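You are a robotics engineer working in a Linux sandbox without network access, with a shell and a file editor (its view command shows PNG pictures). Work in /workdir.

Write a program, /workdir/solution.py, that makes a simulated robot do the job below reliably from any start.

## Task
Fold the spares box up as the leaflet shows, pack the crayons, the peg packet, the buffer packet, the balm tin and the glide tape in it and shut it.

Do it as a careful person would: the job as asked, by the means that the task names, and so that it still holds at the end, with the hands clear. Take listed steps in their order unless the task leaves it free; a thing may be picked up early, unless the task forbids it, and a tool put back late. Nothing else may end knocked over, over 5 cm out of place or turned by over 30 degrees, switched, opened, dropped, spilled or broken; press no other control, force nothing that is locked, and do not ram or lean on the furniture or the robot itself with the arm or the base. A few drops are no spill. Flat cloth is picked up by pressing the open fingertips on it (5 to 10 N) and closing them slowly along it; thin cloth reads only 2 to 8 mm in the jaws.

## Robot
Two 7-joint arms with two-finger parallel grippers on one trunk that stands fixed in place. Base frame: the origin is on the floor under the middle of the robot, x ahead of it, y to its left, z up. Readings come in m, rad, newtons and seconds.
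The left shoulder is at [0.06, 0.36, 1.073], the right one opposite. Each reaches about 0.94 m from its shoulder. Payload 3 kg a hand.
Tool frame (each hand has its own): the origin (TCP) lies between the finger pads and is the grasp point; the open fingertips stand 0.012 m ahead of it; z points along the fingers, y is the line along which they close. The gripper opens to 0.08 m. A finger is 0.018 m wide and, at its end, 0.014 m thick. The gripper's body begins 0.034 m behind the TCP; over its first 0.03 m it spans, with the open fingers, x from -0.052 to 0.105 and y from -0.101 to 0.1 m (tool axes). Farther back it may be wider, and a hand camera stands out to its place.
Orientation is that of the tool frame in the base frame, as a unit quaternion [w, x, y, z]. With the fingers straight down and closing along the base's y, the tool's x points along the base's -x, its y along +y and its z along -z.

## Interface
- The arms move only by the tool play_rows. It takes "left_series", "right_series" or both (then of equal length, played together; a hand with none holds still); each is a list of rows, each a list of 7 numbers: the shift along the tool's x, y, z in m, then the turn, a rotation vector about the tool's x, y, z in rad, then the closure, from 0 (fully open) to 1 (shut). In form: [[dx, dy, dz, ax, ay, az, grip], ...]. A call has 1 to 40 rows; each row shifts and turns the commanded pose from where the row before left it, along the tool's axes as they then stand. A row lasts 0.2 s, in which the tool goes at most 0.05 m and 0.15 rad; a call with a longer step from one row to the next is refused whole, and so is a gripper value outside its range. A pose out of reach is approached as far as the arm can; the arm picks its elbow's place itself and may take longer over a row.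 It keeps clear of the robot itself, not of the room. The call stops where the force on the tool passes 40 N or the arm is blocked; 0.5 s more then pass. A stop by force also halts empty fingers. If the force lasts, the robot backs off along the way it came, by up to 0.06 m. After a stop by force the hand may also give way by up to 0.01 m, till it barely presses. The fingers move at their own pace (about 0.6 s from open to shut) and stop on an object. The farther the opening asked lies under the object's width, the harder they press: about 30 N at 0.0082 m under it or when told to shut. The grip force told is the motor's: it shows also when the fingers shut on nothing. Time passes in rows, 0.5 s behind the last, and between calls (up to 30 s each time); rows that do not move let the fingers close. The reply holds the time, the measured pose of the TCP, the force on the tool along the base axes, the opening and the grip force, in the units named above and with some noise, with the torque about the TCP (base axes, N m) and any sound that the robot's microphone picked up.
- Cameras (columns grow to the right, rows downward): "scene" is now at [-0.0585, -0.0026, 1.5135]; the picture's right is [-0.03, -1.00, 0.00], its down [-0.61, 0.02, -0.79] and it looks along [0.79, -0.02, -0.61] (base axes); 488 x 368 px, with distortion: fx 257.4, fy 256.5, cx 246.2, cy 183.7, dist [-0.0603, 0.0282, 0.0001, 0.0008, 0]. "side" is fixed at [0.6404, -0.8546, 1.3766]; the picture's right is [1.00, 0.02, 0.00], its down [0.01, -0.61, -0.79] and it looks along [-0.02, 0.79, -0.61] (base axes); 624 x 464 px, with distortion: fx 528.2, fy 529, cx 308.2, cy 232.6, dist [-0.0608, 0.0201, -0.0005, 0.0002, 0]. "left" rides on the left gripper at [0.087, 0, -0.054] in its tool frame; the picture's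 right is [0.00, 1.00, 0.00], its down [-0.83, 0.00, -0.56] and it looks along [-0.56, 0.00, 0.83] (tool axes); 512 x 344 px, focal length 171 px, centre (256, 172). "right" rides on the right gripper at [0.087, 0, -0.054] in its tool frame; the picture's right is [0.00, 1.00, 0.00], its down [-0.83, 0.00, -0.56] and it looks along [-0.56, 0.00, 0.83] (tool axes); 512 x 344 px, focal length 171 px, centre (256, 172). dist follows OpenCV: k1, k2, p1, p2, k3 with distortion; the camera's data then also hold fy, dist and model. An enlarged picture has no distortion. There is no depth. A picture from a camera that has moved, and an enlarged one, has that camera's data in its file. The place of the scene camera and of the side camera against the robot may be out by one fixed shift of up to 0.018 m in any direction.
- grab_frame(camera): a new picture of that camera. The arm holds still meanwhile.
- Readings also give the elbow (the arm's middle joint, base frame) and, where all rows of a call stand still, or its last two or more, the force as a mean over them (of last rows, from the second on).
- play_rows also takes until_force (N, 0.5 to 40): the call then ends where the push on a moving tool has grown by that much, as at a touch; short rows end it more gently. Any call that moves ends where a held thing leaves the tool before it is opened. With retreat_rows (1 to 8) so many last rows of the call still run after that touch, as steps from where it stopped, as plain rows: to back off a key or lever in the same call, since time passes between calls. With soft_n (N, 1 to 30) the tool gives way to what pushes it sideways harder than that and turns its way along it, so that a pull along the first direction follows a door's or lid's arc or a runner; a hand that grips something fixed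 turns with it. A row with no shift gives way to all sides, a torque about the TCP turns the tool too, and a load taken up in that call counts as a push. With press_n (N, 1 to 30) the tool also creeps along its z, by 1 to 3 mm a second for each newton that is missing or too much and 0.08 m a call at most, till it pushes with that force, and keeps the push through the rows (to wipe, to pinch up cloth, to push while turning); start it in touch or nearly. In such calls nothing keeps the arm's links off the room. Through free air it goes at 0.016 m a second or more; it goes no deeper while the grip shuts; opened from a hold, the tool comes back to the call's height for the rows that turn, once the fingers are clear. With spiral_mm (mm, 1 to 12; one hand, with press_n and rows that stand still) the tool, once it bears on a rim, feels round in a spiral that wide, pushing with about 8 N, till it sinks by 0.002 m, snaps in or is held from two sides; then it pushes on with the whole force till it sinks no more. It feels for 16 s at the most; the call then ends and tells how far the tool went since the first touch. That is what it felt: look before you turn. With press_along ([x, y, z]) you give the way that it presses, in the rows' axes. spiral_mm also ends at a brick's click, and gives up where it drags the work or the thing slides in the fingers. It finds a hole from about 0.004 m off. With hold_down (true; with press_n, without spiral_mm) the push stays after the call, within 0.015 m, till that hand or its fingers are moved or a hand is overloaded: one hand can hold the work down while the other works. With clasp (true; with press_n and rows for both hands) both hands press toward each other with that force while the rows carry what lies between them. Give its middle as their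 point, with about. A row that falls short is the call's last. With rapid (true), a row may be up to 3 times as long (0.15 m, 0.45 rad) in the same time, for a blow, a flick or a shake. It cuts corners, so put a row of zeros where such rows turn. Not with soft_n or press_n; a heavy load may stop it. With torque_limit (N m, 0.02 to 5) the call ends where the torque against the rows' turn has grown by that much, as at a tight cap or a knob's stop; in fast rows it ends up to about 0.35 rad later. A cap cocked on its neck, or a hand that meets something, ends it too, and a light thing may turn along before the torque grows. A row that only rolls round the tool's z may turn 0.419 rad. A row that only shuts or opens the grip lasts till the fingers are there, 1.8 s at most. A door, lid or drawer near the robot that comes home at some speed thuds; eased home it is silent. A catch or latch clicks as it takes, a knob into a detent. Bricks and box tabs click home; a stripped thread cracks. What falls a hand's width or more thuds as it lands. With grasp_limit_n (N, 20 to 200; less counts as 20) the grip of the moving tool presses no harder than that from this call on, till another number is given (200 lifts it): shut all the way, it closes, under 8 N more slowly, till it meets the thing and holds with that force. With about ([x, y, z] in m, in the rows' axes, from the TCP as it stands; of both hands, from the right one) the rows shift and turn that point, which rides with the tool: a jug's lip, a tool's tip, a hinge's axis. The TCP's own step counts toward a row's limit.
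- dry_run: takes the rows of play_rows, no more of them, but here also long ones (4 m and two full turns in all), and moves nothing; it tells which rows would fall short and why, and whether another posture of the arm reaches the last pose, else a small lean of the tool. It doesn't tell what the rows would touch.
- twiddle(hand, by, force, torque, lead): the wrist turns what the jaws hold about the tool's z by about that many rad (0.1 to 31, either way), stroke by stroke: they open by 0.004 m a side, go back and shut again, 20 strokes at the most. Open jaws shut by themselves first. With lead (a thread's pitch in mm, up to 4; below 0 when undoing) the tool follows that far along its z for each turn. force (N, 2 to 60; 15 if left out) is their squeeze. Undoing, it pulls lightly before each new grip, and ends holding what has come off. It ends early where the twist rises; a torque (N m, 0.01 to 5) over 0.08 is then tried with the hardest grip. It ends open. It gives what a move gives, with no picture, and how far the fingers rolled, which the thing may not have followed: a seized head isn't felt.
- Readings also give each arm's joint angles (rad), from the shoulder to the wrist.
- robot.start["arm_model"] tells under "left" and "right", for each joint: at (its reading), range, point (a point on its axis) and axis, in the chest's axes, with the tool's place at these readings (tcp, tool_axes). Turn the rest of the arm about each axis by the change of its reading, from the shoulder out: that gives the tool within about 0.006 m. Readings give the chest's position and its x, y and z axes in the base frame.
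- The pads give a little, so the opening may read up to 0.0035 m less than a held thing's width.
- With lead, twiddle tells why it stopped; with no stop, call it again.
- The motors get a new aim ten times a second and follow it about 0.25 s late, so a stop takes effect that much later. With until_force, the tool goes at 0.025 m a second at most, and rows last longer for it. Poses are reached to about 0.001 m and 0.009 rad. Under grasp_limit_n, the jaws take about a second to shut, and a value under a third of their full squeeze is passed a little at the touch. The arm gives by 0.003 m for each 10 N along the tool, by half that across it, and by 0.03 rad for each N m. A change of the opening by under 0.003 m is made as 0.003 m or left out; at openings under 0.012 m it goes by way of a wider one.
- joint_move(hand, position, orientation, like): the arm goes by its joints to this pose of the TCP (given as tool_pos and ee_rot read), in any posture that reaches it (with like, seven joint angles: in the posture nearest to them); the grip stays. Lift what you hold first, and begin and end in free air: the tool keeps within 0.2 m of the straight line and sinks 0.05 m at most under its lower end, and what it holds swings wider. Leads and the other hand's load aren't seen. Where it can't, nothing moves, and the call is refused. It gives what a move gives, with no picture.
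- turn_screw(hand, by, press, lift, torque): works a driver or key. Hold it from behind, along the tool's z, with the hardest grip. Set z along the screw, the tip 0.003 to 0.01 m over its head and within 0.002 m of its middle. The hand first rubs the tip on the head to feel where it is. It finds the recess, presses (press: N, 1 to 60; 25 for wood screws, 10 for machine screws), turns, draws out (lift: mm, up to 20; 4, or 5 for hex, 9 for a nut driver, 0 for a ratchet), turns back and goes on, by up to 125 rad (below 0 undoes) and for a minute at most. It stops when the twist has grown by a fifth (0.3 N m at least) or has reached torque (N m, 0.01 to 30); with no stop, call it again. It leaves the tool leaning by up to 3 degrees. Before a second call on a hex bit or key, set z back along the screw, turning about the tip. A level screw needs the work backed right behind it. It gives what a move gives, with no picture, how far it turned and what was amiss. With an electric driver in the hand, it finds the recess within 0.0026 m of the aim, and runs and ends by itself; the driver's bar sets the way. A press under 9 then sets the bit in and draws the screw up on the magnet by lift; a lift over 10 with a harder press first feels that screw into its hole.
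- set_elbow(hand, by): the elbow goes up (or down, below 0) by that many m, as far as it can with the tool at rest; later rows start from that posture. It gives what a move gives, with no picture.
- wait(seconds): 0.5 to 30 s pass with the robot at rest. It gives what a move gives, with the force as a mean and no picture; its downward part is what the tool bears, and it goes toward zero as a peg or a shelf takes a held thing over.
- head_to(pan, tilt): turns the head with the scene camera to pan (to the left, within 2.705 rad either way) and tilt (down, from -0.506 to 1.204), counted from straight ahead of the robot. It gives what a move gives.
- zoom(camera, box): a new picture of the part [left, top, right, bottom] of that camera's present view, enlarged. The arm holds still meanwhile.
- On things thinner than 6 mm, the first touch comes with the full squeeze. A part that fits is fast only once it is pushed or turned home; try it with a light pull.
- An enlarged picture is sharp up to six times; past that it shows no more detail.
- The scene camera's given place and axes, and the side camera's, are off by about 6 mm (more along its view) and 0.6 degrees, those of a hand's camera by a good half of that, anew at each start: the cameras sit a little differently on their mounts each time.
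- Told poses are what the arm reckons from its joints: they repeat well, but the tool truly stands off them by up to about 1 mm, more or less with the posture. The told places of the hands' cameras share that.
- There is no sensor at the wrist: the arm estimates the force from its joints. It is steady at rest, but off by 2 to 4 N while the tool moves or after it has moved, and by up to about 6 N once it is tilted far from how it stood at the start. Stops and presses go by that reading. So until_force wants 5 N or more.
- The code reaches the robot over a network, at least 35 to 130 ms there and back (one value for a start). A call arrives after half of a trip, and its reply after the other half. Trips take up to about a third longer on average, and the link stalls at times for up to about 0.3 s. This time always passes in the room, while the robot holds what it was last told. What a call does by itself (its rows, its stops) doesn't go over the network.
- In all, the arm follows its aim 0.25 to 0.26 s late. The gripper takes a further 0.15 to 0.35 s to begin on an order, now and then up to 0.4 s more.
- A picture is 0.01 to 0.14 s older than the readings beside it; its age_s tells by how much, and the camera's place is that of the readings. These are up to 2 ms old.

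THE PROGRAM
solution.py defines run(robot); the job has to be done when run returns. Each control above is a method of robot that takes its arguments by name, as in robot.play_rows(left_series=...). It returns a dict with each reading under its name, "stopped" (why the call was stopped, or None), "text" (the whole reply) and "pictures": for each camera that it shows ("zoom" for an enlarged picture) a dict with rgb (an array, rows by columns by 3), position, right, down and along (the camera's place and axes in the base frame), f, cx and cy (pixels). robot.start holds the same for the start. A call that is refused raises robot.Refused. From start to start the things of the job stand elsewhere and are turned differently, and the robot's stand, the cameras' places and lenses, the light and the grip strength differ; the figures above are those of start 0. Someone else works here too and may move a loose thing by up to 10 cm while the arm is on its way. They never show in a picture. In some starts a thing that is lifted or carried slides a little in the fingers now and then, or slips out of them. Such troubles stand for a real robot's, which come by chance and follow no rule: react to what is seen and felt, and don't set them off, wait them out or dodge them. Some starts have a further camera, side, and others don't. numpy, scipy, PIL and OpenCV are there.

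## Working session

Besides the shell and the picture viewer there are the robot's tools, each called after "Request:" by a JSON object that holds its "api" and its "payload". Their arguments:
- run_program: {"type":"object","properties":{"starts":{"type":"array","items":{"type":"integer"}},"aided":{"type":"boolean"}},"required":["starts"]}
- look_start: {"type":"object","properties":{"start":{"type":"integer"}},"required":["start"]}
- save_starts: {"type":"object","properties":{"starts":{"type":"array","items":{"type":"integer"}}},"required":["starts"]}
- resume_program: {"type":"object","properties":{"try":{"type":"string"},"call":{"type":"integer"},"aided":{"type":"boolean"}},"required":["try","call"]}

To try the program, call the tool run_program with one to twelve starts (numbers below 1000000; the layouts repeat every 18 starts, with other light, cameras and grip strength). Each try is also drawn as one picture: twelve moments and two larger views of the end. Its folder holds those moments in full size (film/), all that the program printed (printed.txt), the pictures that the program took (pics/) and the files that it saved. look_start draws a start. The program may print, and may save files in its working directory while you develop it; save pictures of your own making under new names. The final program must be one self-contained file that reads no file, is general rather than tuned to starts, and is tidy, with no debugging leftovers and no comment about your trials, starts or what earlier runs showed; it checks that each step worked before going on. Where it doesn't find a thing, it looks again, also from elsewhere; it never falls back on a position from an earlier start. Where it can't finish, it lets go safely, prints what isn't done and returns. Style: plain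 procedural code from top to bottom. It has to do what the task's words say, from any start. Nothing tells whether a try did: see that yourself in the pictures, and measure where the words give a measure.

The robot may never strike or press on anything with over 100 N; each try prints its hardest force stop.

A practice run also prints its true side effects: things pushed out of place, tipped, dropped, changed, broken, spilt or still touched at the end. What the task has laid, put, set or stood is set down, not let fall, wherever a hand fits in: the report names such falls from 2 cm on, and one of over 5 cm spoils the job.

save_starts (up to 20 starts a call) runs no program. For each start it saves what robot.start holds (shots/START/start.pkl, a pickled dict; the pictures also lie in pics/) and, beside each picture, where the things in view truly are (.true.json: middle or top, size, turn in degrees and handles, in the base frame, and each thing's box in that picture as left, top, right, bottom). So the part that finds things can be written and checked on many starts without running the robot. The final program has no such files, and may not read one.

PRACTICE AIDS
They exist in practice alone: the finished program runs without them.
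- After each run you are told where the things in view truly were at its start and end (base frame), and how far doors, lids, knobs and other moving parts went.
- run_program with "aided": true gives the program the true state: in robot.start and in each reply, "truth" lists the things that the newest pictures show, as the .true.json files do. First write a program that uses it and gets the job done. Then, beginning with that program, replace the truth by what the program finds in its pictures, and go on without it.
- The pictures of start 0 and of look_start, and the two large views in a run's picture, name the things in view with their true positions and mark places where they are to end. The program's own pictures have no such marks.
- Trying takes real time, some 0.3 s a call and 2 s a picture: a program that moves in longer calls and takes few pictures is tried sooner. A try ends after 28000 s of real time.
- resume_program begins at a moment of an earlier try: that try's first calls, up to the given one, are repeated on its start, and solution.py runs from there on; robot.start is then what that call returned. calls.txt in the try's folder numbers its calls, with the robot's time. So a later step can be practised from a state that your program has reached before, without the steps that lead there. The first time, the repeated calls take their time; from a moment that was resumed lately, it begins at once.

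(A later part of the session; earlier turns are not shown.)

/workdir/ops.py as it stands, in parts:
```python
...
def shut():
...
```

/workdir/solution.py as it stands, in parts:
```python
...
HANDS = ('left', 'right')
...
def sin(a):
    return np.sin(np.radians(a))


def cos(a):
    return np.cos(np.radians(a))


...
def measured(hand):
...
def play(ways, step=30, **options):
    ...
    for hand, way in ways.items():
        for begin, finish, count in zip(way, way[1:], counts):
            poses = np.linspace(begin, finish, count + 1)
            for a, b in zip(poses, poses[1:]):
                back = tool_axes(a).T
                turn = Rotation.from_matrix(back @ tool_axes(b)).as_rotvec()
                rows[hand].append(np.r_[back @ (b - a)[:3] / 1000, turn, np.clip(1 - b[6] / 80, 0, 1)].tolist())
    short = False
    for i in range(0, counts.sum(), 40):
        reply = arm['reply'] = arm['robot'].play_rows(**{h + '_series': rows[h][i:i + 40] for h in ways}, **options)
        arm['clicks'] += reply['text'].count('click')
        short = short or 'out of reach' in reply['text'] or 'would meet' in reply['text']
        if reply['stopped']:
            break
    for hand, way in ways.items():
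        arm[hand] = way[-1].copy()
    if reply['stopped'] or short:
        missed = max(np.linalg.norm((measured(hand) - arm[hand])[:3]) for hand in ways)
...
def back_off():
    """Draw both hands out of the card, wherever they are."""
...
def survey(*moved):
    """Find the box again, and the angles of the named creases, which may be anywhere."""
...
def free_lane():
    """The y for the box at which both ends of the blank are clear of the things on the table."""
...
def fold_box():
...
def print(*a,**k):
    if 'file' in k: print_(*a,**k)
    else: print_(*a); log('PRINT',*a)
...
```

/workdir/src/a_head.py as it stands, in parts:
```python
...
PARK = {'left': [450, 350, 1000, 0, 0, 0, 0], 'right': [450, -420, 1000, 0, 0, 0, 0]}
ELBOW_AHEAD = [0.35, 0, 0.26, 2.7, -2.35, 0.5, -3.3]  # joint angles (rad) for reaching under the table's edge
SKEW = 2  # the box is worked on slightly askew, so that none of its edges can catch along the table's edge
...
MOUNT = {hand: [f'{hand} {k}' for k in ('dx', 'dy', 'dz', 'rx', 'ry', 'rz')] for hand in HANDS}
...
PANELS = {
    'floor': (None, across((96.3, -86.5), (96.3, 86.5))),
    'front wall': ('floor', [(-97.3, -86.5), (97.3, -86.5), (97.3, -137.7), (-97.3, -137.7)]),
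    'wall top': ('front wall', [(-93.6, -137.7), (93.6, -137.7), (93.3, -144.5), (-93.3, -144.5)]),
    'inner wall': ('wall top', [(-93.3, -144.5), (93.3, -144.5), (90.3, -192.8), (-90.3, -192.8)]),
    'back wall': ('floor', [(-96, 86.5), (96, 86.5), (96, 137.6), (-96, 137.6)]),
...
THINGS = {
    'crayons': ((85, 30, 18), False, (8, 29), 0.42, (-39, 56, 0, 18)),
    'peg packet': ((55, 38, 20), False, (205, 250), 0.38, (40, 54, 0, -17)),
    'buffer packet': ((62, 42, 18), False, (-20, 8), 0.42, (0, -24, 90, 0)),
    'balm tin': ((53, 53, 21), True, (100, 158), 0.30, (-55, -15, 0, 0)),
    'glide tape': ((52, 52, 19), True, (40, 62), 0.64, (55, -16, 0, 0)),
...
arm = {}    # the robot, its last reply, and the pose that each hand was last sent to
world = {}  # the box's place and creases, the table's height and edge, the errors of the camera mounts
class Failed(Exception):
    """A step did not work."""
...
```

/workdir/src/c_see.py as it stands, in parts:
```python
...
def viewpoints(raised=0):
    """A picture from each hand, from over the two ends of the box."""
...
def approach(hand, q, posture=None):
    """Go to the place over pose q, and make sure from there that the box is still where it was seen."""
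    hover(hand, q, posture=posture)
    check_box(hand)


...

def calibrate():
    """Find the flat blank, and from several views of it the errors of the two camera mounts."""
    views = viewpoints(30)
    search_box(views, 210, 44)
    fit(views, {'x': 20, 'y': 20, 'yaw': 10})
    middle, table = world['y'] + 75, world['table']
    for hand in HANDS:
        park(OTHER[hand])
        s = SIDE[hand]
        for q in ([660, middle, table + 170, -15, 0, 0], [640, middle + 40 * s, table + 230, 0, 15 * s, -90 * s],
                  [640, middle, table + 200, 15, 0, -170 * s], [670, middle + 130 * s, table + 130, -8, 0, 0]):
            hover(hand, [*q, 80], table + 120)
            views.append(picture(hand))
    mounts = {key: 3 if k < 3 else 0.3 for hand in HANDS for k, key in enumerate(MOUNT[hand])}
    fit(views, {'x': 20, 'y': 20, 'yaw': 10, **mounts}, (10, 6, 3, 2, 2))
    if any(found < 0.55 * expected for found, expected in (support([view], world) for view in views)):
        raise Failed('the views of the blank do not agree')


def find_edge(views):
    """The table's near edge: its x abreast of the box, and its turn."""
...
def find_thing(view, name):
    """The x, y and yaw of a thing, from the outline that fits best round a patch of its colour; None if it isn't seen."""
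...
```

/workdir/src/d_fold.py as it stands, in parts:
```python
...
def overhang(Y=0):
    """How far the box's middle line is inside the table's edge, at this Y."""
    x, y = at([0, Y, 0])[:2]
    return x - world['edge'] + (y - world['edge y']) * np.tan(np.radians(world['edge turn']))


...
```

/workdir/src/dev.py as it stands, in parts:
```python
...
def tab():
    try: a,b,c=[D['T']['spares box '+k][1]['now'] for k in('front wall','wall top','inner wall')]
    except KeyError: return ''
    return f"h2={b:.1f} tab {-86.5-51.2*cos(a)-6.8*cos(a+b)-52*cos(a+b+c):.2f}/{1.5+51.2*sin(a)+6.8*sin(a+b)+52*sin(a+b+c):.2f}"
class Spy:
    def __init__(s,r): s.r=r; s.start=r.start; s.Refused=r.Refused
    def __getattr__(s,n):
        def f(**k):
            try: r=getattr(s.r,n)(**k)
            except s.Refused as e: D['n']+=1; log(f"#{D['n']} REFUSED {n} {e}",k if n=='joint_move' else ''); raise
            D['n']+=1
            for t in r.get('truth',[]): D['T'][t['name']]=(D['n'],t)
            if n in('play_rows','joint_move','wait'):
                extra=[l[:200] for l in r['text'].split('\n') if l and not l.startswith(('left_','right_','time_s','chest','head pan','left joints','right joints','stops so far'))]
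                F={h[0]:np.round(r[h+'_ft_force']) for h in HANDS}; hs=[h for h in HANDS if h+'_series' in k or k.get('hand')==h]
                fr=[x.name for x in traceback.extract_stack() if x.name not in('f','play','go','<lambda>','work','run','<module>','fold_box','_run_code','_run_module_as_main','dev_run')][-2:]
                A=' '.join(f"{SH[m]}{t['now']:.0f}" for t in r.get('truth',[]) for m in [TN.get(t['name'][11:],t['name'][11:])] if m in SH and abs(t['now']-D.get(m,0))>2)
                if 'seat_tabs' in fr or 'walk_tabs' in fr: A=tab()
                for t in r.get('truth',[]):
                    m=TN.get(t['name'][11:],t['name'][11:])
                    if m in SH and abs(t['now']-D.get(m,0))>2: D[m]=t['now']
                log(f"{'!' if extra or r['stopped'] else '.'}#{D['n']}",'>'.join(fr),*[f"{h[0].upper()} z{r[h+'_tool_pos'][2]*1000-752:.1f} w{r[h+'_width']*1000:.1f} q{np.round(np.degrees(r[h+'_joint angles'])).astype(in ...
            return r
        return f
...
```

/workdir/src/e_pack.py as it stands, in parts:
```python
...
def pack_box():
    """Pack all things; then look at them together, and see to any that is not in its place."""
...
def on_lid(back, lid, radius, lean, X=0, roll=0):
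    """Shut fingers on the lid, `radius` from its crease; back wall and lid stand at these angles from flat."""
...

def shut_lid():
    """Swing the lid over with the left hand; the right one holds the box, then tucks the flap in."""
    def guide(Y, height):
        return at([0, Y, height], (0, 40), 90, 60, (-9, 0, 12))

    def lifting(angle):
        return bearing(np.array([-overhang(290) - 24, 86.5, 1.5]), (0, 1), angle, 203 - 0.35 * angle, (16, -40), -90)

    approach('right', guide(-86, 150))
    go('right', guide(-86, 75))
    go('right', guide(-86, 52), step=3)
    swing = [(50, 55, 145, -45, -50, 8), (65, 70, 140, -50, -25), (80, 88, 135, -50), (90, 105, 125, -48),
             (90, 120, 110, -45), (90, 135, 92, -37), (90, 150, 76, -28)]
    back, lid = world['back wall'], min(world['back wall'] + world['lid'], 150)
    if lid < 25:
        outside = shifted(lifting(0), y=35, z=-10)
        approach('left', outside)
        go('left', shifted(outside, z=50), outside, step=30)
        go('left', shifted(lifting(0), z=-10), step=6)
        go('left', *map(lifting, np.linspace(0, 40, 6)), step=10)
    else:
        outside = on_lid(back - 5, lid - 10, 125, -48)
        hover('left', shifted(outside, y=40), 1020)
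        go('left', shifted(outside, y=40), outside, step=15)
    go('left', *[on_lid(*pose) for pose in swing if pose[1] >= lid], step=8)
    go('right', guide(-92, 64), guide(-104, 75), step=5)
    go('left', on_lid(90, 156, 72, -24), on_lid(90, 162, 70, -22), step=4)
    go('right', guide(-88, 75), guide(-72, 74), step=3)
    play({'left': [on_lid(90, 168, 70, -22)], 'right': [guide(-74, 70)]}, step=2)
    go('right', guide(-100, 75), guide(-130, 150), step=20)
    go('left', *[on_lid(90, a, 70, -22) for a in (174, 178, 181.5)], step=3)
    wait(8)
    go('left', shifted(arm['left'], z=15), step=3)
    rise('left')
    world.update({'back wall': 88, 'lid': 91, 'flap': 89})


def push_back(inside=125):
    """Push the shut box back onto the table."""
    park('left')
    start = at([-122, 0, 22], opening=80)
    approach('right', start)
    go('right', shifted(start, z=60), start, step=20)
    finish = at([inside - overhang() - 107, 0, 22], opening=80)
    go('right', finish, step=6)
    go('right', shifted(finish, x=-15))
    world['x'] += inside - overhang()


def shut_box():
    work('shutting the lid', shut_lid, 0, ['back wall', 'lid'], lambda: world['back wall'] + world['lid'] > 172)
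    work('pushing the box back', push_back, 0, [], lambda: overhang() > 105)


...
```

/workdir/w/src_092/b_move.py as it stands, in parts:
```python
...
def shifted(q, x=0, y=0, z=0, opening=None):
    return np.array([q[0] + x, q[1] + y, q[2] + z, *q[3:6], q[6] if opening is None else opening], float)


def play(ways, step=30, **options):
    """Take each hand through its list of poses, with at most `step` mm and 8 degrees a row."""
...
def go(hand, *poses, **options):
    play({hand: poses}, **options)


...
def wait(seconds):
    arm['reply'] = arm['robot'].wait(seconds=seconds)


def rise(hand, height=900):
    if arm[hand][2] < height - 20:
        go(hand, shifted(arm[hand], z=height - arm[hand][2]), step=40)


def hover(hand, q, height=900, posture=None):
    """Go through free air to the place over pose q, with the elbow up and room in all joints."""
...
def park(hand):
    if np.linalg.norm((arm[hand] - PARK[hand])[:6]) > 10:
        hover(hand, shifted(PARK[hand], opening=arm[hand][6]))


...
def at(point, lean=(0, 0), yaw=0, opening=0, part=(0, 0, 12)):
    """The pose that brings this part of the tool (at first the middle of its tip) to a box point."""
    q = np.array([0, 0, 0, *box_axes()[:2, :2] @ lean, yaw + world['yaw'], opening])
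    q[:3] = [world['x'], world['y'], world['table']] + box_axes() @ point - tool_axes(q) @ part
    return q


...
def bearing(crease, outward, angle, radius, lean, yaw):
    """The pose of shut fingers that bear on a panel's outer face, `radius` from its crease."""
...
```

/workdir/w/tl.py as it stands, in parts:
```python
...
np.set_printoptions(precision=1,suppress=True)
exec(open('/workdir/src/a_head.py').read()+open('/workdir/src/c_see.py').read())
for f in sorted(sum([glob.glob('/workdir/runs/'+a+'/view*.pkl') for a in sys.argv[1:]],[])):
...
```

```bash
cd /workdir && python - <<'E'
p='/workdir/src/e_pack.py'; s=open(p).read()
old=s[s.index("def shut_lid():"):s.index("def push_back(")]
new='''def guide(Y, height):
    """Open fingers that lean toward the box from before its front wall, with their foremost corner here."""
    return at([0, Y, height], (0, 40), 90, 60, (-9, 0, 12))


def swing_lid():
    """The right hand holds the box, and the left one swings the lid over till it is 30 degrees from shut."""
    def lifting(angle):
        return bearing(np.array([-overhang(290) - 24, 86.5, 1.5]), (0, 1), angle, 203 - 0.35 * angle, (16, -40), -90)

    approach('right', guide(-86, 150))
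    go('right', guide(-86, 75))
    go('right', guide(-86, 51), step=3)
    if world['back wall'] + world['lid'] < 25:
        outside = shifted(lifting(0), y=35, z=-10)
        approach('left', outside)
        go('left', shifted(outside, z=50), outside, step=30)
        go('left', shifted(lifting(0), z=-10), step=6)
        go('left', *map(lifting, np.linspace(0, 40, 6)), step=10)
        swing = [(50, 55, 145, -45, -50, 8), (65, 70, 140, -50, -25), (80, 88, 135, -50), (90, 105, 125, -48),
                 (90, 120, 110, -45), (90, 135, 92, -37)]
    else:  # a lid that stands already is pushed low down, so that the back wall rises before the wings come down
        swing = [(40, 75, 35, -55), (65, 110, 30, -50), (90, 138, 30, -37), (90, 145, 50, -32)]
        outside = shifted(on_lid(*swing[0]), y=80)
        hover('left', outside, 1020)
        go('left', outside, step=20)
    world.update({'back wall': 55, 'lid': 40})
    go('left', *[on_lid(*pose) for pose in swing], on_lid(90, 150, 76, -28), step=8)
    go('right', guide(-92, 64), guide(-108, 80), step=5)


def tuck_flap():
    """Push the flap upright and lower the lid with it; if the lid then meets resistance, the flap has missed."""
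    for more in (0, 2, 4):
        go('right', guide(-108, 95), step=8)
        go('left', on_lid(90, 158 - more, 70, -24), step=4)
        go('right', guide(-92, 95), guide(-70 + more, 86), step=3)
        play({'left': [on_lid(90, 162, 70, -22), on_lid(90, 168, 70, -22)],
              'right': [guide(-69 + more, 72), guide(-72 + more, 70)]}, step=2)
        go('right', guide(-108, 75), step=12)
        go('left', on_lid(90, 175, 70, -22), step=3, until_force=10)
        if not arm['reply']['stopped']:
            go('right', guide(-130, 150), step=20)
            return
    raise Failed('the flap does not go in')


def shut_lid():
    if world['back wall'] + world['lid'] < 150:
        swing_lid()
        tuck_flap()
    else:
        park('right')
        approach('left', on_lid(90, 150, 70, -22))
        go('left', on_lid(90, 150, 70, -22))
    go('left', *[on_lid(90, angle, 70, -22) for angle in (175, 178, 181.5)], step=3)
    wait(8)
    go('left', shifted(arm['left'], z=15), step=3)
    rise('left')


'''
s=s.replace(old,new)
open(p,'w').write(s)
E
./R 093_start13 shutting vis rest
```

```text
093_start13 544
```

Request:
{"api": "resume_program", "payload": {"try": "093_start13", "call": 544, "aided": true}}

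```text
start 13: the program ran to its end; ended at 1084 s after 46 calls; force stops 0; side effects: none; picture: runs/094_start13/film.png
truly, at the start (base frame, m): spares box middle [0.698, -0.117, 0.741], turned 11.0 degrees; crayons middle [0.646, 0.286, 0.749], turned -10.0 degrees; spares box inside top [0.698, -0.115, 0.743], turned 11.0 degrees; peg packet middle [0.774, 0.34, 0.75], turned -104.0 degrees; buffer packet middle [0.614, -0.402, 0.749], turned -82.0 degrees; balm tin middle [0.726, -0.417, 0.75], turned -42.0 degrees; glide tape middle [0.876, -0.289, 0.749], turned -102.0 degrees; spares box lid flap middle [0.637, 0.199, 0.741], turned to 0.0 degrees (shut 90.0, open 0.0); spares box lid middle [0.657, 0.099, 0.741], turned to 0.0 degrees (shut 90.0, open 0.0); spares box right lid wing middle [0.766, 0.123, 0.741], turned to 0.0 degrees (shut 90.0, open 0.0); spares box left lid wing middle [0.546, 0.081, 0.741], turned to 0.0 degrees (shut 90.0, open 0.0); spares box left front ear middle [0.6, -0.25, 0.741], turned to -0.0 degrees (shut 90.0, open 0.0); spares box left side middle [0.579, -0.14, 0.741], turned to 0.0 degrees (shut 90.0, open 0.0); spares box back wall middle [0.677, -0.006, 0.741], turned to -0.0 degrees (shut 90.0, open 0.0); spares box right back ear middle [0.797, 0.016, 0.741], turned to 0.0 degrees (shut 90.0, open 0.0); spares box left back ear middle [0.557, -0.03, 0.741], turned to 0.0 degrees (shut 90.0, open 0.0)
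truly, at the end (base frame, m): spares box middle [0.646, -0.113, 0.741], turned 2.0 degrees; crayons middle [0.606, -0.059, 0.752], turned 2.0 degrees; spares box inside top [0.646, -0.111, 0.743], turned 2.0 degrees; peg packet middle [0.686, -0.058, 0.753], turned -178.0 degrees; buffer packet middle [0.647, -0.14, 0.752], turned -89.0 degrees; balm tin middle [0.589, -0.131, 0.753], turned -41.0 degrees; glide tape middle [0.702, -0.132, 0.752], turned -102.0 degrees; spares box wall top middle [0.649, -0.196, 0.793], turned to 80.2 degrees (shut 90.0, open 0.0); spares box front wall middle [0.649, -0.2, 0.767], turned to 89.5 degrees (shut 90.0, open 0.0); spares box inner wall middle [0.648, -0.193, 0.769], turned to 98.8 degrees (shut 90.0, open 0.0); spares box lid flap middle [0.648, -0.188, 0.768], turned to 86.1 degrees (shut 90.0, open 0.0); spares box right front ear middle [0.715, -0.194, 0.767], turned to 89.6 degrees (shut 90.0, open 0.0); spares box left front ear middle [0.582, -0.198, 0.766], turned to 89.6 degrees (shut 90.0, open 0.0); spares box lid middle [0.646, -0.106, 0.791], turned to 93.7 degrees (shut 90.0, open 0.0); spares box back wall middle [0.643, -0.025, 0.767], turned to 87.6 degrees (shut 90.0, open 0.0); spares box right lid wing middle [0.737, -0.106, 0.771], turned to 92.7 degrees (shut 90.0, open 0.0)
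truly, parts that move: spares box lid flap turns from 90 (shut) to 0 (open) degrees: 0 at the start, 0 to 121.4 on the way, 86.1 at the end; spares box lid turns from 90 (shut) to 0 (open) degrees: 0 at the start, 0 to 94.1 on the way, 93.7 at the end; spares box right lid wing turns from 90 (shut) to 0 (open) degrees: 0 at the start, 0 to 156.3 on the way, 92.7 at the end; spares box left lid wing turns from 90 (shut) to 0 (open) degrees: 0 at the start, 0 to 156.1 on the way, 92.4 at the end; spares box left front ear turns from 90 (shut) to 0 (open) degrees: -0 at the start, -42.8 to 145.8 on the way, 89.6 at the end; spares box left side turns from 90 (shut) to 0 (open) degrees: 0 at the start, 0 to 150.5 on the way, 91.5 at the end; spares box back wall turns from 90 (shut) to 0 (open) degrees: -0 at the start, -0.2 to 90.5 on the way, 87.6 at the end; spares box right back ear turns from 90 (shut) to 0 (open) degrees: 0 at the start, -33.2 to 145.6 on the way, 89.5 at the end
```

```bash
cd /workdir && ./M . 170 | grep -v hover | sed -E 's/q\[[^]]*\]//g; s/sN=.*eFf=[^ ]*//' | head -5;  ./N 094_start13 545 600 170 | grep -v -E 'hover>|approach>' | sed -E 's/q\[[^]]*\]//g; s/sN=.*eFf=[^ ]*//'; ./R 093_start18 shutting vis rest; python - <<'E'
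import re
s=open('/workdir/solution.py').read()
s=s.replace("D['n']=521;","D['n']=549;").replace("    try: dev_run()","    arm.update({h:measured(h) for h in HANDS}); world.update({'back wall':55,'lid':40}); survey('back wall','lid')\n    try: dev_run()")
open('/workdir/solution.py','w').write(s)
E
tail -8 solution.py | cut -c1-200
```

```text
== runs/094_start13
SEE #548 True 693/739 1s [ 574.9 -119.8 1.8] err[ 0.1 -1.4 -0.3]  eNb=83 eFb=86 h1=90(+4) h2=80 h3=99 fl=72 wN=94 wF=93(+3) in=53
STEP shutting the lid #548
CHECK right swing_lid 298 315 [-0. 2.8 -0.1]
CHECK left swing_lid 378 402 [-0.2 0.1 0. ]
SEE #548 True 693/739 1s [574.9 -119.8 1.8] err[0.1 -1.4 -0.3]  eNb=83 eFb=86 h1=90(+4) h2=80 h3=99 fl=72 wN=94 wF=93(+3) in=53
STEP shutting the lid #548
CHECK right swing_lid 298 315 [-0 2.8 -0.1]
.#552 shut_lid>swing_lid R z66.2 w60.0  F [-1 0 1] [0 0 1] 
.#553 shut_lid>swing_lid R z44.2 w60.3  F [-1 0 1] [-1 -2 6] eNb86
CHECK left swing_lid 378 402 [-0.2 0.1 0 ]
.#557 shut_lid>swing_lid L z-22.8 w0.0  F [-0 1 0] [0 -2 6] 
.#558 shut_lid>swing_lid L z-22.5 w0.0  F [-1 7 1] [1 -4 9] 
.#559 shut_lid>swing_lid L z110.3 w0.0  F [1 2 0] [1 -2 7] h514
.#560 shut_lid>swing_lid L z124.5 w0.0  F [1 2 2] [0 -0 6] h541
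.#561 shut_lid>swing_lid L z91.2 w0.0  F [0 0 4] [0 -1 5] h560 h490
.#562 shut_lid>swing_lid R z71.6 w60.0  F [-0 1 3] [0 1 2] 
.#563 shut_lid>tuck_flap R z86.3 w60.0  F [0 1 3] [2 0 -0] 
.#564 shut_lid>tuck_flap L z79.9 w0.0  F [-0 1 3] [2 -0 -0] h569
.#565 shut_lid>tuck_flap R z77.9 w60.0  F [0 3 2] [1 -3 2] fl95
.#566 shut_lid>tuck_flap L z69.0 w0.0  R z62.1 w60.0  F [0 2 3] [2 -0 1] h583 fl92 h487
.#567 shut_lid>tuck_flap R z67.3 w60.0  F [0 2 3] [1 1 1] 
.#568 shut_lid>tuck_flap L z61.7 w0.0  F [-0 0 4] [1 1 1] h589
.#569 shut_lid>tuck_flap R z141.5 w60.0  F [0 0 2] [1 -0 0] fl90 eNb89 eFb90
.#570 shut_box>shut_lid L z55.0 w0.0  F [-0 2 4] [1 -0 0] h594 fl86
.#571 shut_lid>wait F [0 2 3] [1 -0 0] 
.#572 shut_box>shut_lid L z68.8 w0.0  F [0 2 1] [1 -0 1] 
.#573 shut_lid>rise L z147.7 w0.0  F [0 1 0] [0 -0 0] 
SEE #579 True 614/697 6s [580.1 -113.6 1.6] err[2.3 2.3 0.4]  eNb=90(-7) eFb=90(-5) h1=90(+4) h2=80 h3=99 h4=88(+3) h5=94(-7) fl=86(-10) wN=92 wF
STEP pushing the box back #579
.#580 park>hover L z248.0 w79.8  F [0 2 0] [0 -0 1] 
CHECK right push_back 500 525 [-0.8 -3.3 -0.2]
.#583 shut_box>push_back R z22.0 w80.1  F [0 1 0] [0 -1 1] 
.#584 shut_box>push_back R z21.9 w80.1  F [1 1 0] [-0 -0 0] sN92
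.#585 shut_box>push_back R z21.8 w80.1  F [1 1 0] [-0 0 0] 
SEE #590 True 654/741 1s [649 -115.1 1.8] err[3.1 -2.1 -0 ]  eNb=90(-7) eFb=90(-5) h1=90(+4) h2=80 h3=99 h4=88(-3) h5=94 fl=86(-11) wN=92 wF=93(+
093_start18 521
    fold_box(); pack_box(); shut_box()
def run(robot):
    w,a=({'floor': 0.0, 'front wall': 93.0, 'wall top': 80.5, 'inner wall': 99.0, 'back wall': 0.0, 'lid': 0.0, 'flap': 69.732, 'near side': 90.0, 'near wing': 93.746, 'near front ear': 89.6, 'near ba
    D['n']=549; world.update(w,doubt=0); world.setdefault('latched',w['inner wall']>90); world['things']={k:np.array(v) for k,v in w.get('things',{}).items()}; arm.update({h:np.array(a[h]) for h in a}
    for t in robot.start.get('truth',[]): D['T'][t['name']]=(D['n'],t)
    arm.update({h:measured(h) for h in HANDS}); world.update({'back wall':55,'lid':40}); survey('back wall','lid')
    try: dev_run()
    except Failed as e: log('FAILED',e)
```

```bash
cd /workdir && cp solution.py w/stand.py && python - <<'E'
p='/workdir/src/dev.py'; s=open(p).read()
s=s.replace("class Spy:","""def tip():
    try: a,b,c=[D['T']['spares box '+k][1]['now'] for k in('back wall','lid','lid flap')]
    except KeyError: return ''
    return f"h4={a:.1f} h5={b:.1f} fl={c:.1f} tip {86.5+51.1*cos(a)+162.9*cos(a+b)+43.7*cos(a+b+c):.1f}/{1.5+51.1*sin(a)+162.9*sin(a+b)+43.7*sin(a+b+c):.1f} y={D['T']['spares box'][1]['centre'][1]*1000-world['y']:.1f}"
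class Spy:""")
s=s.replace("A=tab()\n","A=tab()\n                if 'tuck_flap' in fr or 'swing_lid' in fr: A=tip()\n")
open(p,'w').write(s)
p='/workdir/src/e_pack.py'; s=open(p).read()
s=s.replace("guide(-92, 95), guide(-70 + more, 86)","guide(-92, 94), guide(-67 + more, 83)").replace("[guide(-69 + more, 72), guide(-72 + more, 70)]","[guide(-66 + more, 72), guide(-69 + more, 70)]")
open(p,'w').write(s)
E
./R 093_start13 shutting vis rest; python - <<'E'
s=open('/workdir/solution.py').read()
s=s.replace("for i in range(0, counts.sum(), 40):","CH=2 if any(x.name=='tuck_flap' for x in traceback.extract_stack()) else 40\n    for i in range(0, counts.sum(), CH):").replace("rows[h][i:i + 40]","rows[h][i:i + CH]")
s=s.replace("fold_box(); pack_box(); shut_box()","swing_lid(); tuck_flap()")
open('/workdir/solution.py','w').write(s)
E
```

```text
093_start13 544
```

Request:
{"api": "resume_program", "payload": {"try": "093_start13", "call": 544, "aided": true}}

```text
start 13: the program ran to its end; ended at 1045 s after 36 calls; force stops 0; side effects: spares box lid is still touched; picture: runs/095_start13/film.png
truly, at the start (base frame, m): spares box middle [0.698, -0.117, 0.741], turned 11.0 degrees; crayons middle [0.646, 0.286, 0.749], turned -10.0 degrees; spares box inside top [0.698, -0.115, 0.743], turned 11.0 degrees; peg packet middle [0.774, 0.34, 0.75], turned -104.0 degrees; buffer packet middle [0.614, -0.402, 0.749], turned -82.0 degrees; balm tin middle [0.726, -0.417, 0.75], turned -42.0 degrees; glide tape middle [0.876, -0.289, 0.749], turned -102.0 degrees; spares box lid flap middle [0.637, 0.199, 0.741], turned to 0.0 degrees (shut 90.0, open 0.0); spares box lid middle [0.657, 0.099, 0.741], turned to 0.0 degrees (shut 90.0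, open 0.0); spares box right lid wing middle [0.766, 0.123, 0.741], turned to 0.0 degrees (shut 90.0, open 0.0); spares box left lid wing middle [0.546, 0.081, 0.741], turned to 0.0 degrees (shut 90.0, open 0.0); spares box left front ear middle [0.6, -0.25, 0.741], turned to -0.0 degrees (shut 90.0, open 0.0); spares box left side middle [0.579, -0.14, 0.741], turned to 0.0 degrees (shut 90.0, open 0.0); spares box back wall middle [0.677, -0.006, 0.741], turned to -0.0 degrees (shut 90.0, open 0.0); spares box right back ear middle [0.797, 0.016, 0.741], turned to 0.0 degrees (shut 90.0, open 0.0); spares box left back ear middle [0.557, -0.03, 0.741], turned to 0.0 degrees (shut 90.0, open 0.0)
truly, at the end (base frame, m): spares box middle [0.577, -0.118, 0.741], turned 2.0 degrees; crayons middle [0.536, -0.064, 0.752], turned 1.0 degrees; spares box inside top [0.577, -0.116, 0.743], turned 2.0 degrees; peg packet middle [0.616, -0.064, 0.753], turned -179.0 degrees; buffer packet middle [0.578, -0.144, 0.752], turned -88.0 degrees; balm tin middle [0.52, -0.136, 0.753], turned -40.0 degrees; glide tape middle [0.632, -0.134, 0.752], turned -101.0 degrees; spares box lid middle [0.577, -0.11, 0.798], turned to 88.7 degrees (shut 90.0, open 0.0); spares box back wall middle [0.575, -0.03, 0.767], turned to 87.2 degrees (shut 90.0, open 0.0); spares box left lid wing middle [0.486, -0.117, 0.779], turned to 92.5 degrees (shut 90.0, open 0.0); spares box lid flap middle [0.579, -0.193, 0.783], turned to 90.0 degrees (shut 90.0, open 0.0); spares box right lid wing middle [0.668, -0.112, 0.779], turned to 92.8 degrees (shut 90.0, open 0.0); spares box left back ear middle [0.506, -0.036, 0.768], turned to 89.4 degrees (shut 90.0, open 0.0); spares box right back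 ear middle [0.642, -0.032, 0.767], turned to 89.5 degrees (shut 90.0, open 0.0); spares box wall top middle [0.58, -0.201, 0.793], turned to 80.2 degrees (shut 90.0, open 0.0); spares box left side middle [0.48, -0.121, 0.767], turned to 88.9 degrees (shut 90.0, open 0.0)
truly, parts that move: spares box lid flap turns from 90 (shut) to 0 (open) degrees: 0 at the start, 0 to 106.4 on the way, 90 at the end; spares box lid turns from 90 (shut) to 0 (open) degrees: 0 at the start, 0 to 88.7 on the way, 88.7 at the end; spares box right lid wing turns from 90 (shut) to 0 (open) degrees: 0 at the start, 0 to 93.2 on the way, 92.8 at the end; spares box left lid wing turns from 90 (shut) to 0 (open) degrees: 0 at the start, 0 to 93.1 on the way, 92.5 at the end; spares box left front ear turns from 90 (shut) to 0 (open) degrees: -0 at the start, -0 to 89.6 on the way, 89.6 at the end; spares box left side turns from 90 (shut) to 0 (open) degrees: 0 at the start, 0 to 88.9 on the way, 88.9 at the end; spares box back wall turns from 90 (shut) to 0 (open) degrees: -0 at the start, -0 to 90.5 on the way, 87.2 at the end; spares box right back ear turns from 90 (shut) to 0 (open) degrees: 0 at the start, 0 to 89.5 on the way, 89.5 at the end
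```

```bash
cd /workdir && ./N 095_start13 545 600 170 | grep -v -E 'hover>|approach>' | sed -E 's/q\[[^]]*\]//g; s/sN=.*eFf=[^ ]*//; s/w[0-9.]+ //g' | cut -d' ' -f1,3-
```

```text
CHECK swing_lid 295 315 [0.2 3.4 -0.1]
.#548 R z66.4  F [-2 0 1] [1 -1 1] 
.#549 R z44.2  F [-2 0 1] [0 -1 6] 
CHECK swing_lid 403 405 [0.6 0.6 0.1]
.#553 L z-23.3  F [0 1 1] [0 -1 5] 
.#554 L z-22.9  F [0 4 0] [0 -2 5] 
.#555 L z110.8  F [-1 2 -0] [2 -2 6] 
.#556 L z124.2  F [-0 2 2] [0 -0 6] h4=90.5 h5=40.9 fl=71.4 tip -62.0/157.9 y=1.0
.#557 L z90.4  F [-0 0 4] [-0 -2 6] h4=90.5 h5=60.3 fl=71.4 tip -88.5/102.7 y=1.0
.#558 R z71.4  F [0 1 3] [1 -0 2] h4=90.5 h5=60.2 fl=71.4 tip -88.4/103.0 y=1.0
.#559 R z86.8  F [0 1 3] [2 -1 0] h4=90.5 h5=60.2 fl=71.4 tip -88.4/103.0 y=1.0
.#560 L z83.6  F [1 0 4] [2 -1 0] h4=90.0 h5=65.4 fl=71.4 tip -91.5/88.6 y=1.0
.#561 L z79.7  F [1 1 3] [2 -1 0] h4=89.8 h5=69.0 fl=71.4 tip -93.2/77.9 y=1.0
.#562 R z86.7  F [0 1 3] [1 -0 2] h4=90.0 h5=68.5 fl=71.4 tip -93.2/78.9 y=1.0
.#563 R z85.5  F [0 1 3] [2 -1 0] h4=90.0 h5=68.4 fl=71.4 tip -93.2/79.2 y=1.0
.#564 R z85.8  F [0 1 3] [2 -1 1] h4=90.0 h5=68.4 fl=71.4 tip -93.2/79.2 y=1.0
.#565 R z83.6  F [-0 1 3] [1 -1 1] h4=90.0 h5=68.5 fl=71.4 tip -93.2/78.9 y=1.0
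.#566 R z81.2  F [0 2 3] [1 -2 2] h4=89.9 h5=68.7 fl=74.7 tip -91.2/77.0 y=1.0
.#567 R z78.7  F [-0 2 4] [1 -2 3] h4=89.4 h5=69.1 fl=85.5 tip -83.7/73.0 y=1.0
.#568 R z77.2  F [0 3 2] [2 -1 3] h4=88.0 h5=71.6 fl=92.5 tip -77.8/67.8 y=1.0
.#569 R z74.7  F [-0 3 3] [2 -3 2] h4=87.3 h5=72.0 fl=101.8 tip -70.2/67.0 y=1.0
.#570 L z78.0  R z71.5  F [0 4 3] [2 -2 2] h4=87.0 h5=73.8 fl=104.1 tip -68.5/62.6 y=1.0
.#571 L z76.6  R z67.6  F [0 3 2] [3 -2 2] h4=86.9 h5=75.2 fl=105.4 tip -67.7/58.9 y=1.0
.#572 L z75.2  R z64.0  F [0 4 3] [3 -2 3] h4=86.5 h5=77.0 fl=106.4 tip -66.6/55.1 y=1.0
.#573 L z72.3  R z62.8  F [1 3 3] [2 -3 2] h4=86.3 h5=79.8 fl=103.6 tip -68.6/47.9 y=1.0
.#574 L z68.8  R z62.0  F [1 4 4] [2 -3 1] h4=86.6 h5=82.8 fl=100.0 tip -71.0/38.8 y=2.0
.#575 R z64.0  F [1 4 3] [1 -0 1] h4=86.7 h5=82.8 fl=92.1 tip -77.1/39.0 y=2.0
.#576 R z66.9  F [1 3 3] [1 -0 0] h4=86.7 h5=82.8 fl=92.1 tip -77.1/39.0 y=2.0
.#577 L z64.2  F [1 1 3] [1 0 0] h4=87.0 h5=86.3 fl=91.2 tip -76.8/28.0 y=2.0
.#578 L z61.7  F [1 0 3] [1 0 0] h4=87.2 h5=88.4 fl=90.2 tip -76.6/21.5 y=2.0
.#579 R z103.5  F [1 2 1] [2 -1 0] h4=87.2 h5=88.7 fl=90.0 tip -76.6/20.6 y=2.0
.#580 R z141.5  F [1 2 1] [0 -1 0] h4=87.2 h5=88.7 fl=90.0 tip -76.6/20.6 y=2.0
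```

```bash
cd /workdir && ./R 093_start18 shutting vis rest; python - <<'E'
s=open('/workdir/solution.py').read()
s=s.replace("D['n']=521;","D['n']=549;").replace("    try: dev_run()","    arm.update({h:measured(h) for h in HANDS}); world.update({'back wall':55,'lid':40}); survey('back wall','lid')\n    try: dev_run()").replace("fold_box(); pack_box(); shut_box()","shut_box()")
open('/workdir/solution.py','w').write(s)
E
```

```text
093_start18 521
```

Request:
{"api": "resume_program", "payload": {"try": "093_start18", "call": 549, "aided": true}}

```text
start 18: the program ran to its end; ended at 1135 s after 43 calls; force stops 1, the hardest at 41 N; side effects: none; picture: runs/096_start18/film.png
truly, at the start (base frame, m): spares box middle [0.691, -0.08, 0.741], turned -2.0 degrees; crayons middle [0.697, 0.306, 0.749], turned -9.0 degrees; spares box inside top [0.691, -0.079, 0.743], turned -2.0 degrees; peg packet middle [0.783, 0.339, 0.75], turned -107.0 degrees; buffer packet middle [0.624, -0.387, 0.749], turned -107.0 degrees; balm tin middle [0.729, -0.398, 0.75], turned -85.0 degrees; glide tape middle [0.924, -0.276, 0.749], turned -65.0 degrees; spares box inner wall middle [0.687, -0.25, 0.741], turned to -0.0 degrees (shut 90.0, open 0.0); spares box left front ear middle [0.566, -0.189, 0.741], turned to -0.0 degrees (shut 90.0, open 0.0); spares box wall top middle [0.687, -0.221, 0.741], turned to -0.0 degrees (shut 90.0, open 0.0); spares box front wall middle [0.688, -0.193, 0.741], turned to -0.0 degrees (shut 90.0, open 0.0); spares box left lid wing middle [0.586, 0.145, 0.741], turned to 0.0 degrees (shut 90.0, open 0.0); spares box left back ear middle [0.572, 0.035, 0.741], turned to 0.0 degrees (shut 90.0, open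 0.0); spares box left side middle [0.569, -0.077, 0.741], turned to 0.0 degrees (shut 90.0, open 0.0); spares box lid flap middle [0.7, 0.241, 0.741], turned to 0.0 degrees (shut 90.0, open 0.0); spares box lid middle [0.697, 0.139, 0.741], turned to 0.0 degrees (shut 90.0, open 0.0)
truly, at the end (base frame, m): spares box middle [0.645, -0.11, 0.741], turned 4.0 degrees; crayons middle [0.603, -0.059, 0.752], turned 4.0 degrees; spares box inside top [0.645, -0.108, 0.743], turned 4.0 degrees; peg packet middle [0.681, -0.055, 0.753], turned -176.0 degrees; buffer packet middle [0.647, -0.136, 0.752], turned -86.0 degrees; balm tin middle [0.59, -0.133, 0.753], turned -81.0 degrees; glide tape middle [0.704, -0.126, 0.752], turned -60.0 degrees; spares box wall top middle [0.651, -0.193, 0.793], turned to 80.0 degrees (shut 90.0, open 0.0); spares box front wall middle [0.651, -0.197, 0.767], turned to 89.5 degrees (shut 90.0, open 0.0); spares box inner wall middle [0.65, -0.19, 0.769], turned to 99.1 degrees (shut 90.0, open 0.0); spares box lid flap middle [0.65, -0.185, 0.77], turned to 86.7 degrees (shut 90.0, open 0.0); spares box right front ear middle [0.718, -0.189, 0.767], turned to 89.6 degrees (shut 90.0, open 0.0); spares box left front ear middle [0.584, -0.197, 0.766], turned to 89.6 degrees (shut 90.0, open 0.0); spares box lid middle [0.645, -0.103, 0.792], turned to 93.0 degrees (shut 90.0, open 0.0); spares box back wall middle [0.64, -0.022, 0.767], turned to 87.6 degrees (shut 90.0, open 0.0); spares box right back ear middle [0.708, -0.022, 0.767], turned to 89.5 degrees (shut 90.0, open 0.0)
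truly, parts that move: spares box inner wall turns from 90 (shut) to 0 (open) degrees: -0 at the start, -0 to 109.8 on the way, 99.1 at the end; spares box left front ear turns from 90 (shut) to 0 (open) degrees: -0 at the start, -41.6 to 146.6 on the way, 89.6 at the end; spares box wall top turns from 90 (shut) to 0 (open) degrees: -0 at the start, -0.2 to 98.3 on the way, 80 at the end; spares box front wall turns from 90 (shut) to 0 (open) degrees: -0 at the start, -0.1 to 90.5 on the way, 89.5 at the end; spares box left lid wing turns from 90 (shut) to 0 (open) degrees: 0 at the start, 0 to 155.8 on the way, 92.4 at the end; spares box left back ear turns from 90 (shut) to 0 (open) degrees: 0 at the start, -43.3 to 144.7 on the way, 89.5 at the end; spares box left side turns from 90 (shut) to 0 (open) degrees: 0 at the start, 0 to 150.4 on the way, 91.5 at the end; spares box lid flap turns from 90 (shut) to 0 (open) degrees: 0 at the start, 0 to 122.3 on the way, 86.7 at the end
```

```bash
cd /workdir && ./N 096_start18 545 640 170 | grep -v -E 'hover>|approach>' | sed -E 's/q\[[^]]*\]//g; s/sN=.*eFf=[^ ]*//; s/w[0-9.]+ //g' | cut -d' ' -f1,3-
```

```text
SEE True 460/493 5s [573.6 -118.8 3.5] err[-0 -0.5 -0.1]  eNb=89 eFb=88 h1=90(+4) h2=80 h3=99 h4=50 h5=42 fl=71 wN=93 wF=95 in=53
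STEP the lid #553
CHECK swing_lid 328 372 [0.3 -1.2 0 ]
.#557 R z66.5  F [-1 -0 -2] [0 -3 0] 
.#558 R z45.5  F [-1 -0 -2] [0 -1 12] 
.#561 L z267.7  F [-2 -0 -1] [1 -1 10] 
.#562 L z64.2  F [-2 0 -1] [0 -2 11] h4=49.3 h5=42.4 fl=70.7 tip 73.3/216.3 y=-0.2
.#563 L z91.2  F [-2 3 -2] [0 -1 10] h4=90.1 h5=59.4 fl=70.6 tip -87.4/107.1 y=0.8
.#564 R z71.3  F [-2 2 -1] [1 1 -1] h4=89.7 h5=60.0 fl=70.6 tip -87.2/106.5 y=0.8
.#565 R z86.0  F [-2 2 -2] [0 -1 -2] h4=89.5 h5=60.4 fl=70.6 tip -87.2/105.9 y=0.8
.#566 L z80.7  F [-0 2 -1] [0 -1 -2] h4=85.5 h5=73.1 fl=70.6 tip -89.7/78.8 y=0.8
.#567 R z74.5  F [-1 3 -2] [1 -2 1] h4=85.4 h5=73.7 fl=98.8 tip -70.7/67.8 y=0.8
.#568 L z70.1  R z61.4  F [-1 3 3] [-0 -2 -0] h4=86.6 h5=82.1 fl=92.1 tip -77.2/41.3 y=4.
.#569 R z66.1  F [-0 3 2] [1 -1 -1] h4=86.6 h5=82.1 fl=92.0 tip -77.3/41.3 y=4.8
.#570 L z63.0  F [-0 0 2] [1 -1 -1] h4=87.1 h5=87.8 fl=90.5 tip -76.7/23.5 y=4.8
.#571 R z140.7  F [-1 2 2] [-0 -3 -1] h4=87.2 h5=87.9 fl=90.5 tip -76.7/22.9 y=4.8
.#572 L z56.3  F [-0 0 0] [-0 -3 -1] h593 h488 fl87
.#573 F [-1 1 0] [-0 -3 -1] 
.#574 L z71.3  F [-0 2 -4] [-0 -3 -1] 
.#575 L z149.0  F [-2 1 -2] [0 -3 -0] 
SEE True 853/926 5s [573 -115.5 3.5] err[-0.6 -1.4 -0.1]  eNb=90 eFb=90 h1=90(+4) h2=80 h3=99 h4=88 h5=93 fl=87(-13) wN=92 wF=94(+3) in=53
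STEP the box back #581
.#582 L z248.3  F [-2 1 -2] [2 -4 -2] 
CHECK push_back 468 470 [1 -0.3 0.3]
.#585 R z21.7  F [-2 2 -3] [-1 -1 1] 
.#586 R z21.6  F [-3 1 -3] [-1 -2 -1] 
.#587 R z21.6  F [-3 1 -3] [1 -0 -1] 
SEE True 878/950 1s [645.2 -111.4 3.5] err[0 -1.4 -0.2]  eNb=90 eFb=90 h1=90(+4) h2=80 h3=99 h4=88 h5=93 fl=87(-13) wN=92 wF=94(+3) in=125
```

```bash
cd /workdir && python - <<'E'
p='/workdir/src/e_pack.py'; s=open(p).read()
old=s[s.index("def run(robot):"):]
new='''# ---------------------------------------------------------------- the job

def look_round():
    """Find the blank, the table's edge and the things, from ever higher up till it works."""
    for raised in (0, 30, 60):
        world.update({key: 0 for key in [*PANELS, *MOUNT['left'], *MOUNT['right']]})
        world.update(x=WORKPLACE[0], y=WORKPLACE[1], table=WORKPLACE[2], yaw=0, latched=False, doubt=0)
        try:
            calibrate(raised)
            views = survey()
            find_edge(views)
        except Failed as why:
            print(f'Looking again: {why}')
            continue
        world['things'] = {name: spot for view in views for name in THINGS if (spot := find_thing(view, name)) is not None}
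        world['lane'] = free_lane()
        return
    raise Failed('the blank is not found')


def run(robot):
    arm.update(robot=robot, reply=robot.start, clicks=0, left=np.zeros(7), right=np.zeros(7))
    arm.update({hand: measured(hand) for hand in HANDS})
    to_do = ['folding the box', 'packing it', 'shutting it']
    try:
        look_round()
        for stage in (fold_box, pack_box, shut_box):
            stage()
            to_do.pop(0)
    except (Failed, robot.Refused) as why:
        back_off()
        print(f'Not done: {", ".join(to_do)} ({why})')
'''
s=s.replace(old,new)
open(p,'w').write(s)
p='/workdir/src/c_see.py'; s=open(p).read()
s=s.replace("def calibrate():","def calibrate(raised):").replace("views = viewpoints(30)\n","views = viewpoints(30 + raised)\n").replace("middle, table = world['y'] + 75, world['table']","middle, table = world['y'] + 75, world['table'] + raised / 2")
open(p,'w').write(s)
p='/workdir/src/a_head.py'; s=open(p).read()
s=s.replace("ELBOW_AHEAD =","WORKPLACE = (680, -100, 740)  # the part of the table top round which the blank is searched for\nELBOW_AHEAD =")
open(p,'w').write(s)
E
./B vis; python -m pyflakes solution.py 2>/dev/null | head; python -c "import ast;ast.parse(open('solution.py').read())"; cp -r src w/src_097
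```

```text
(no output)
```

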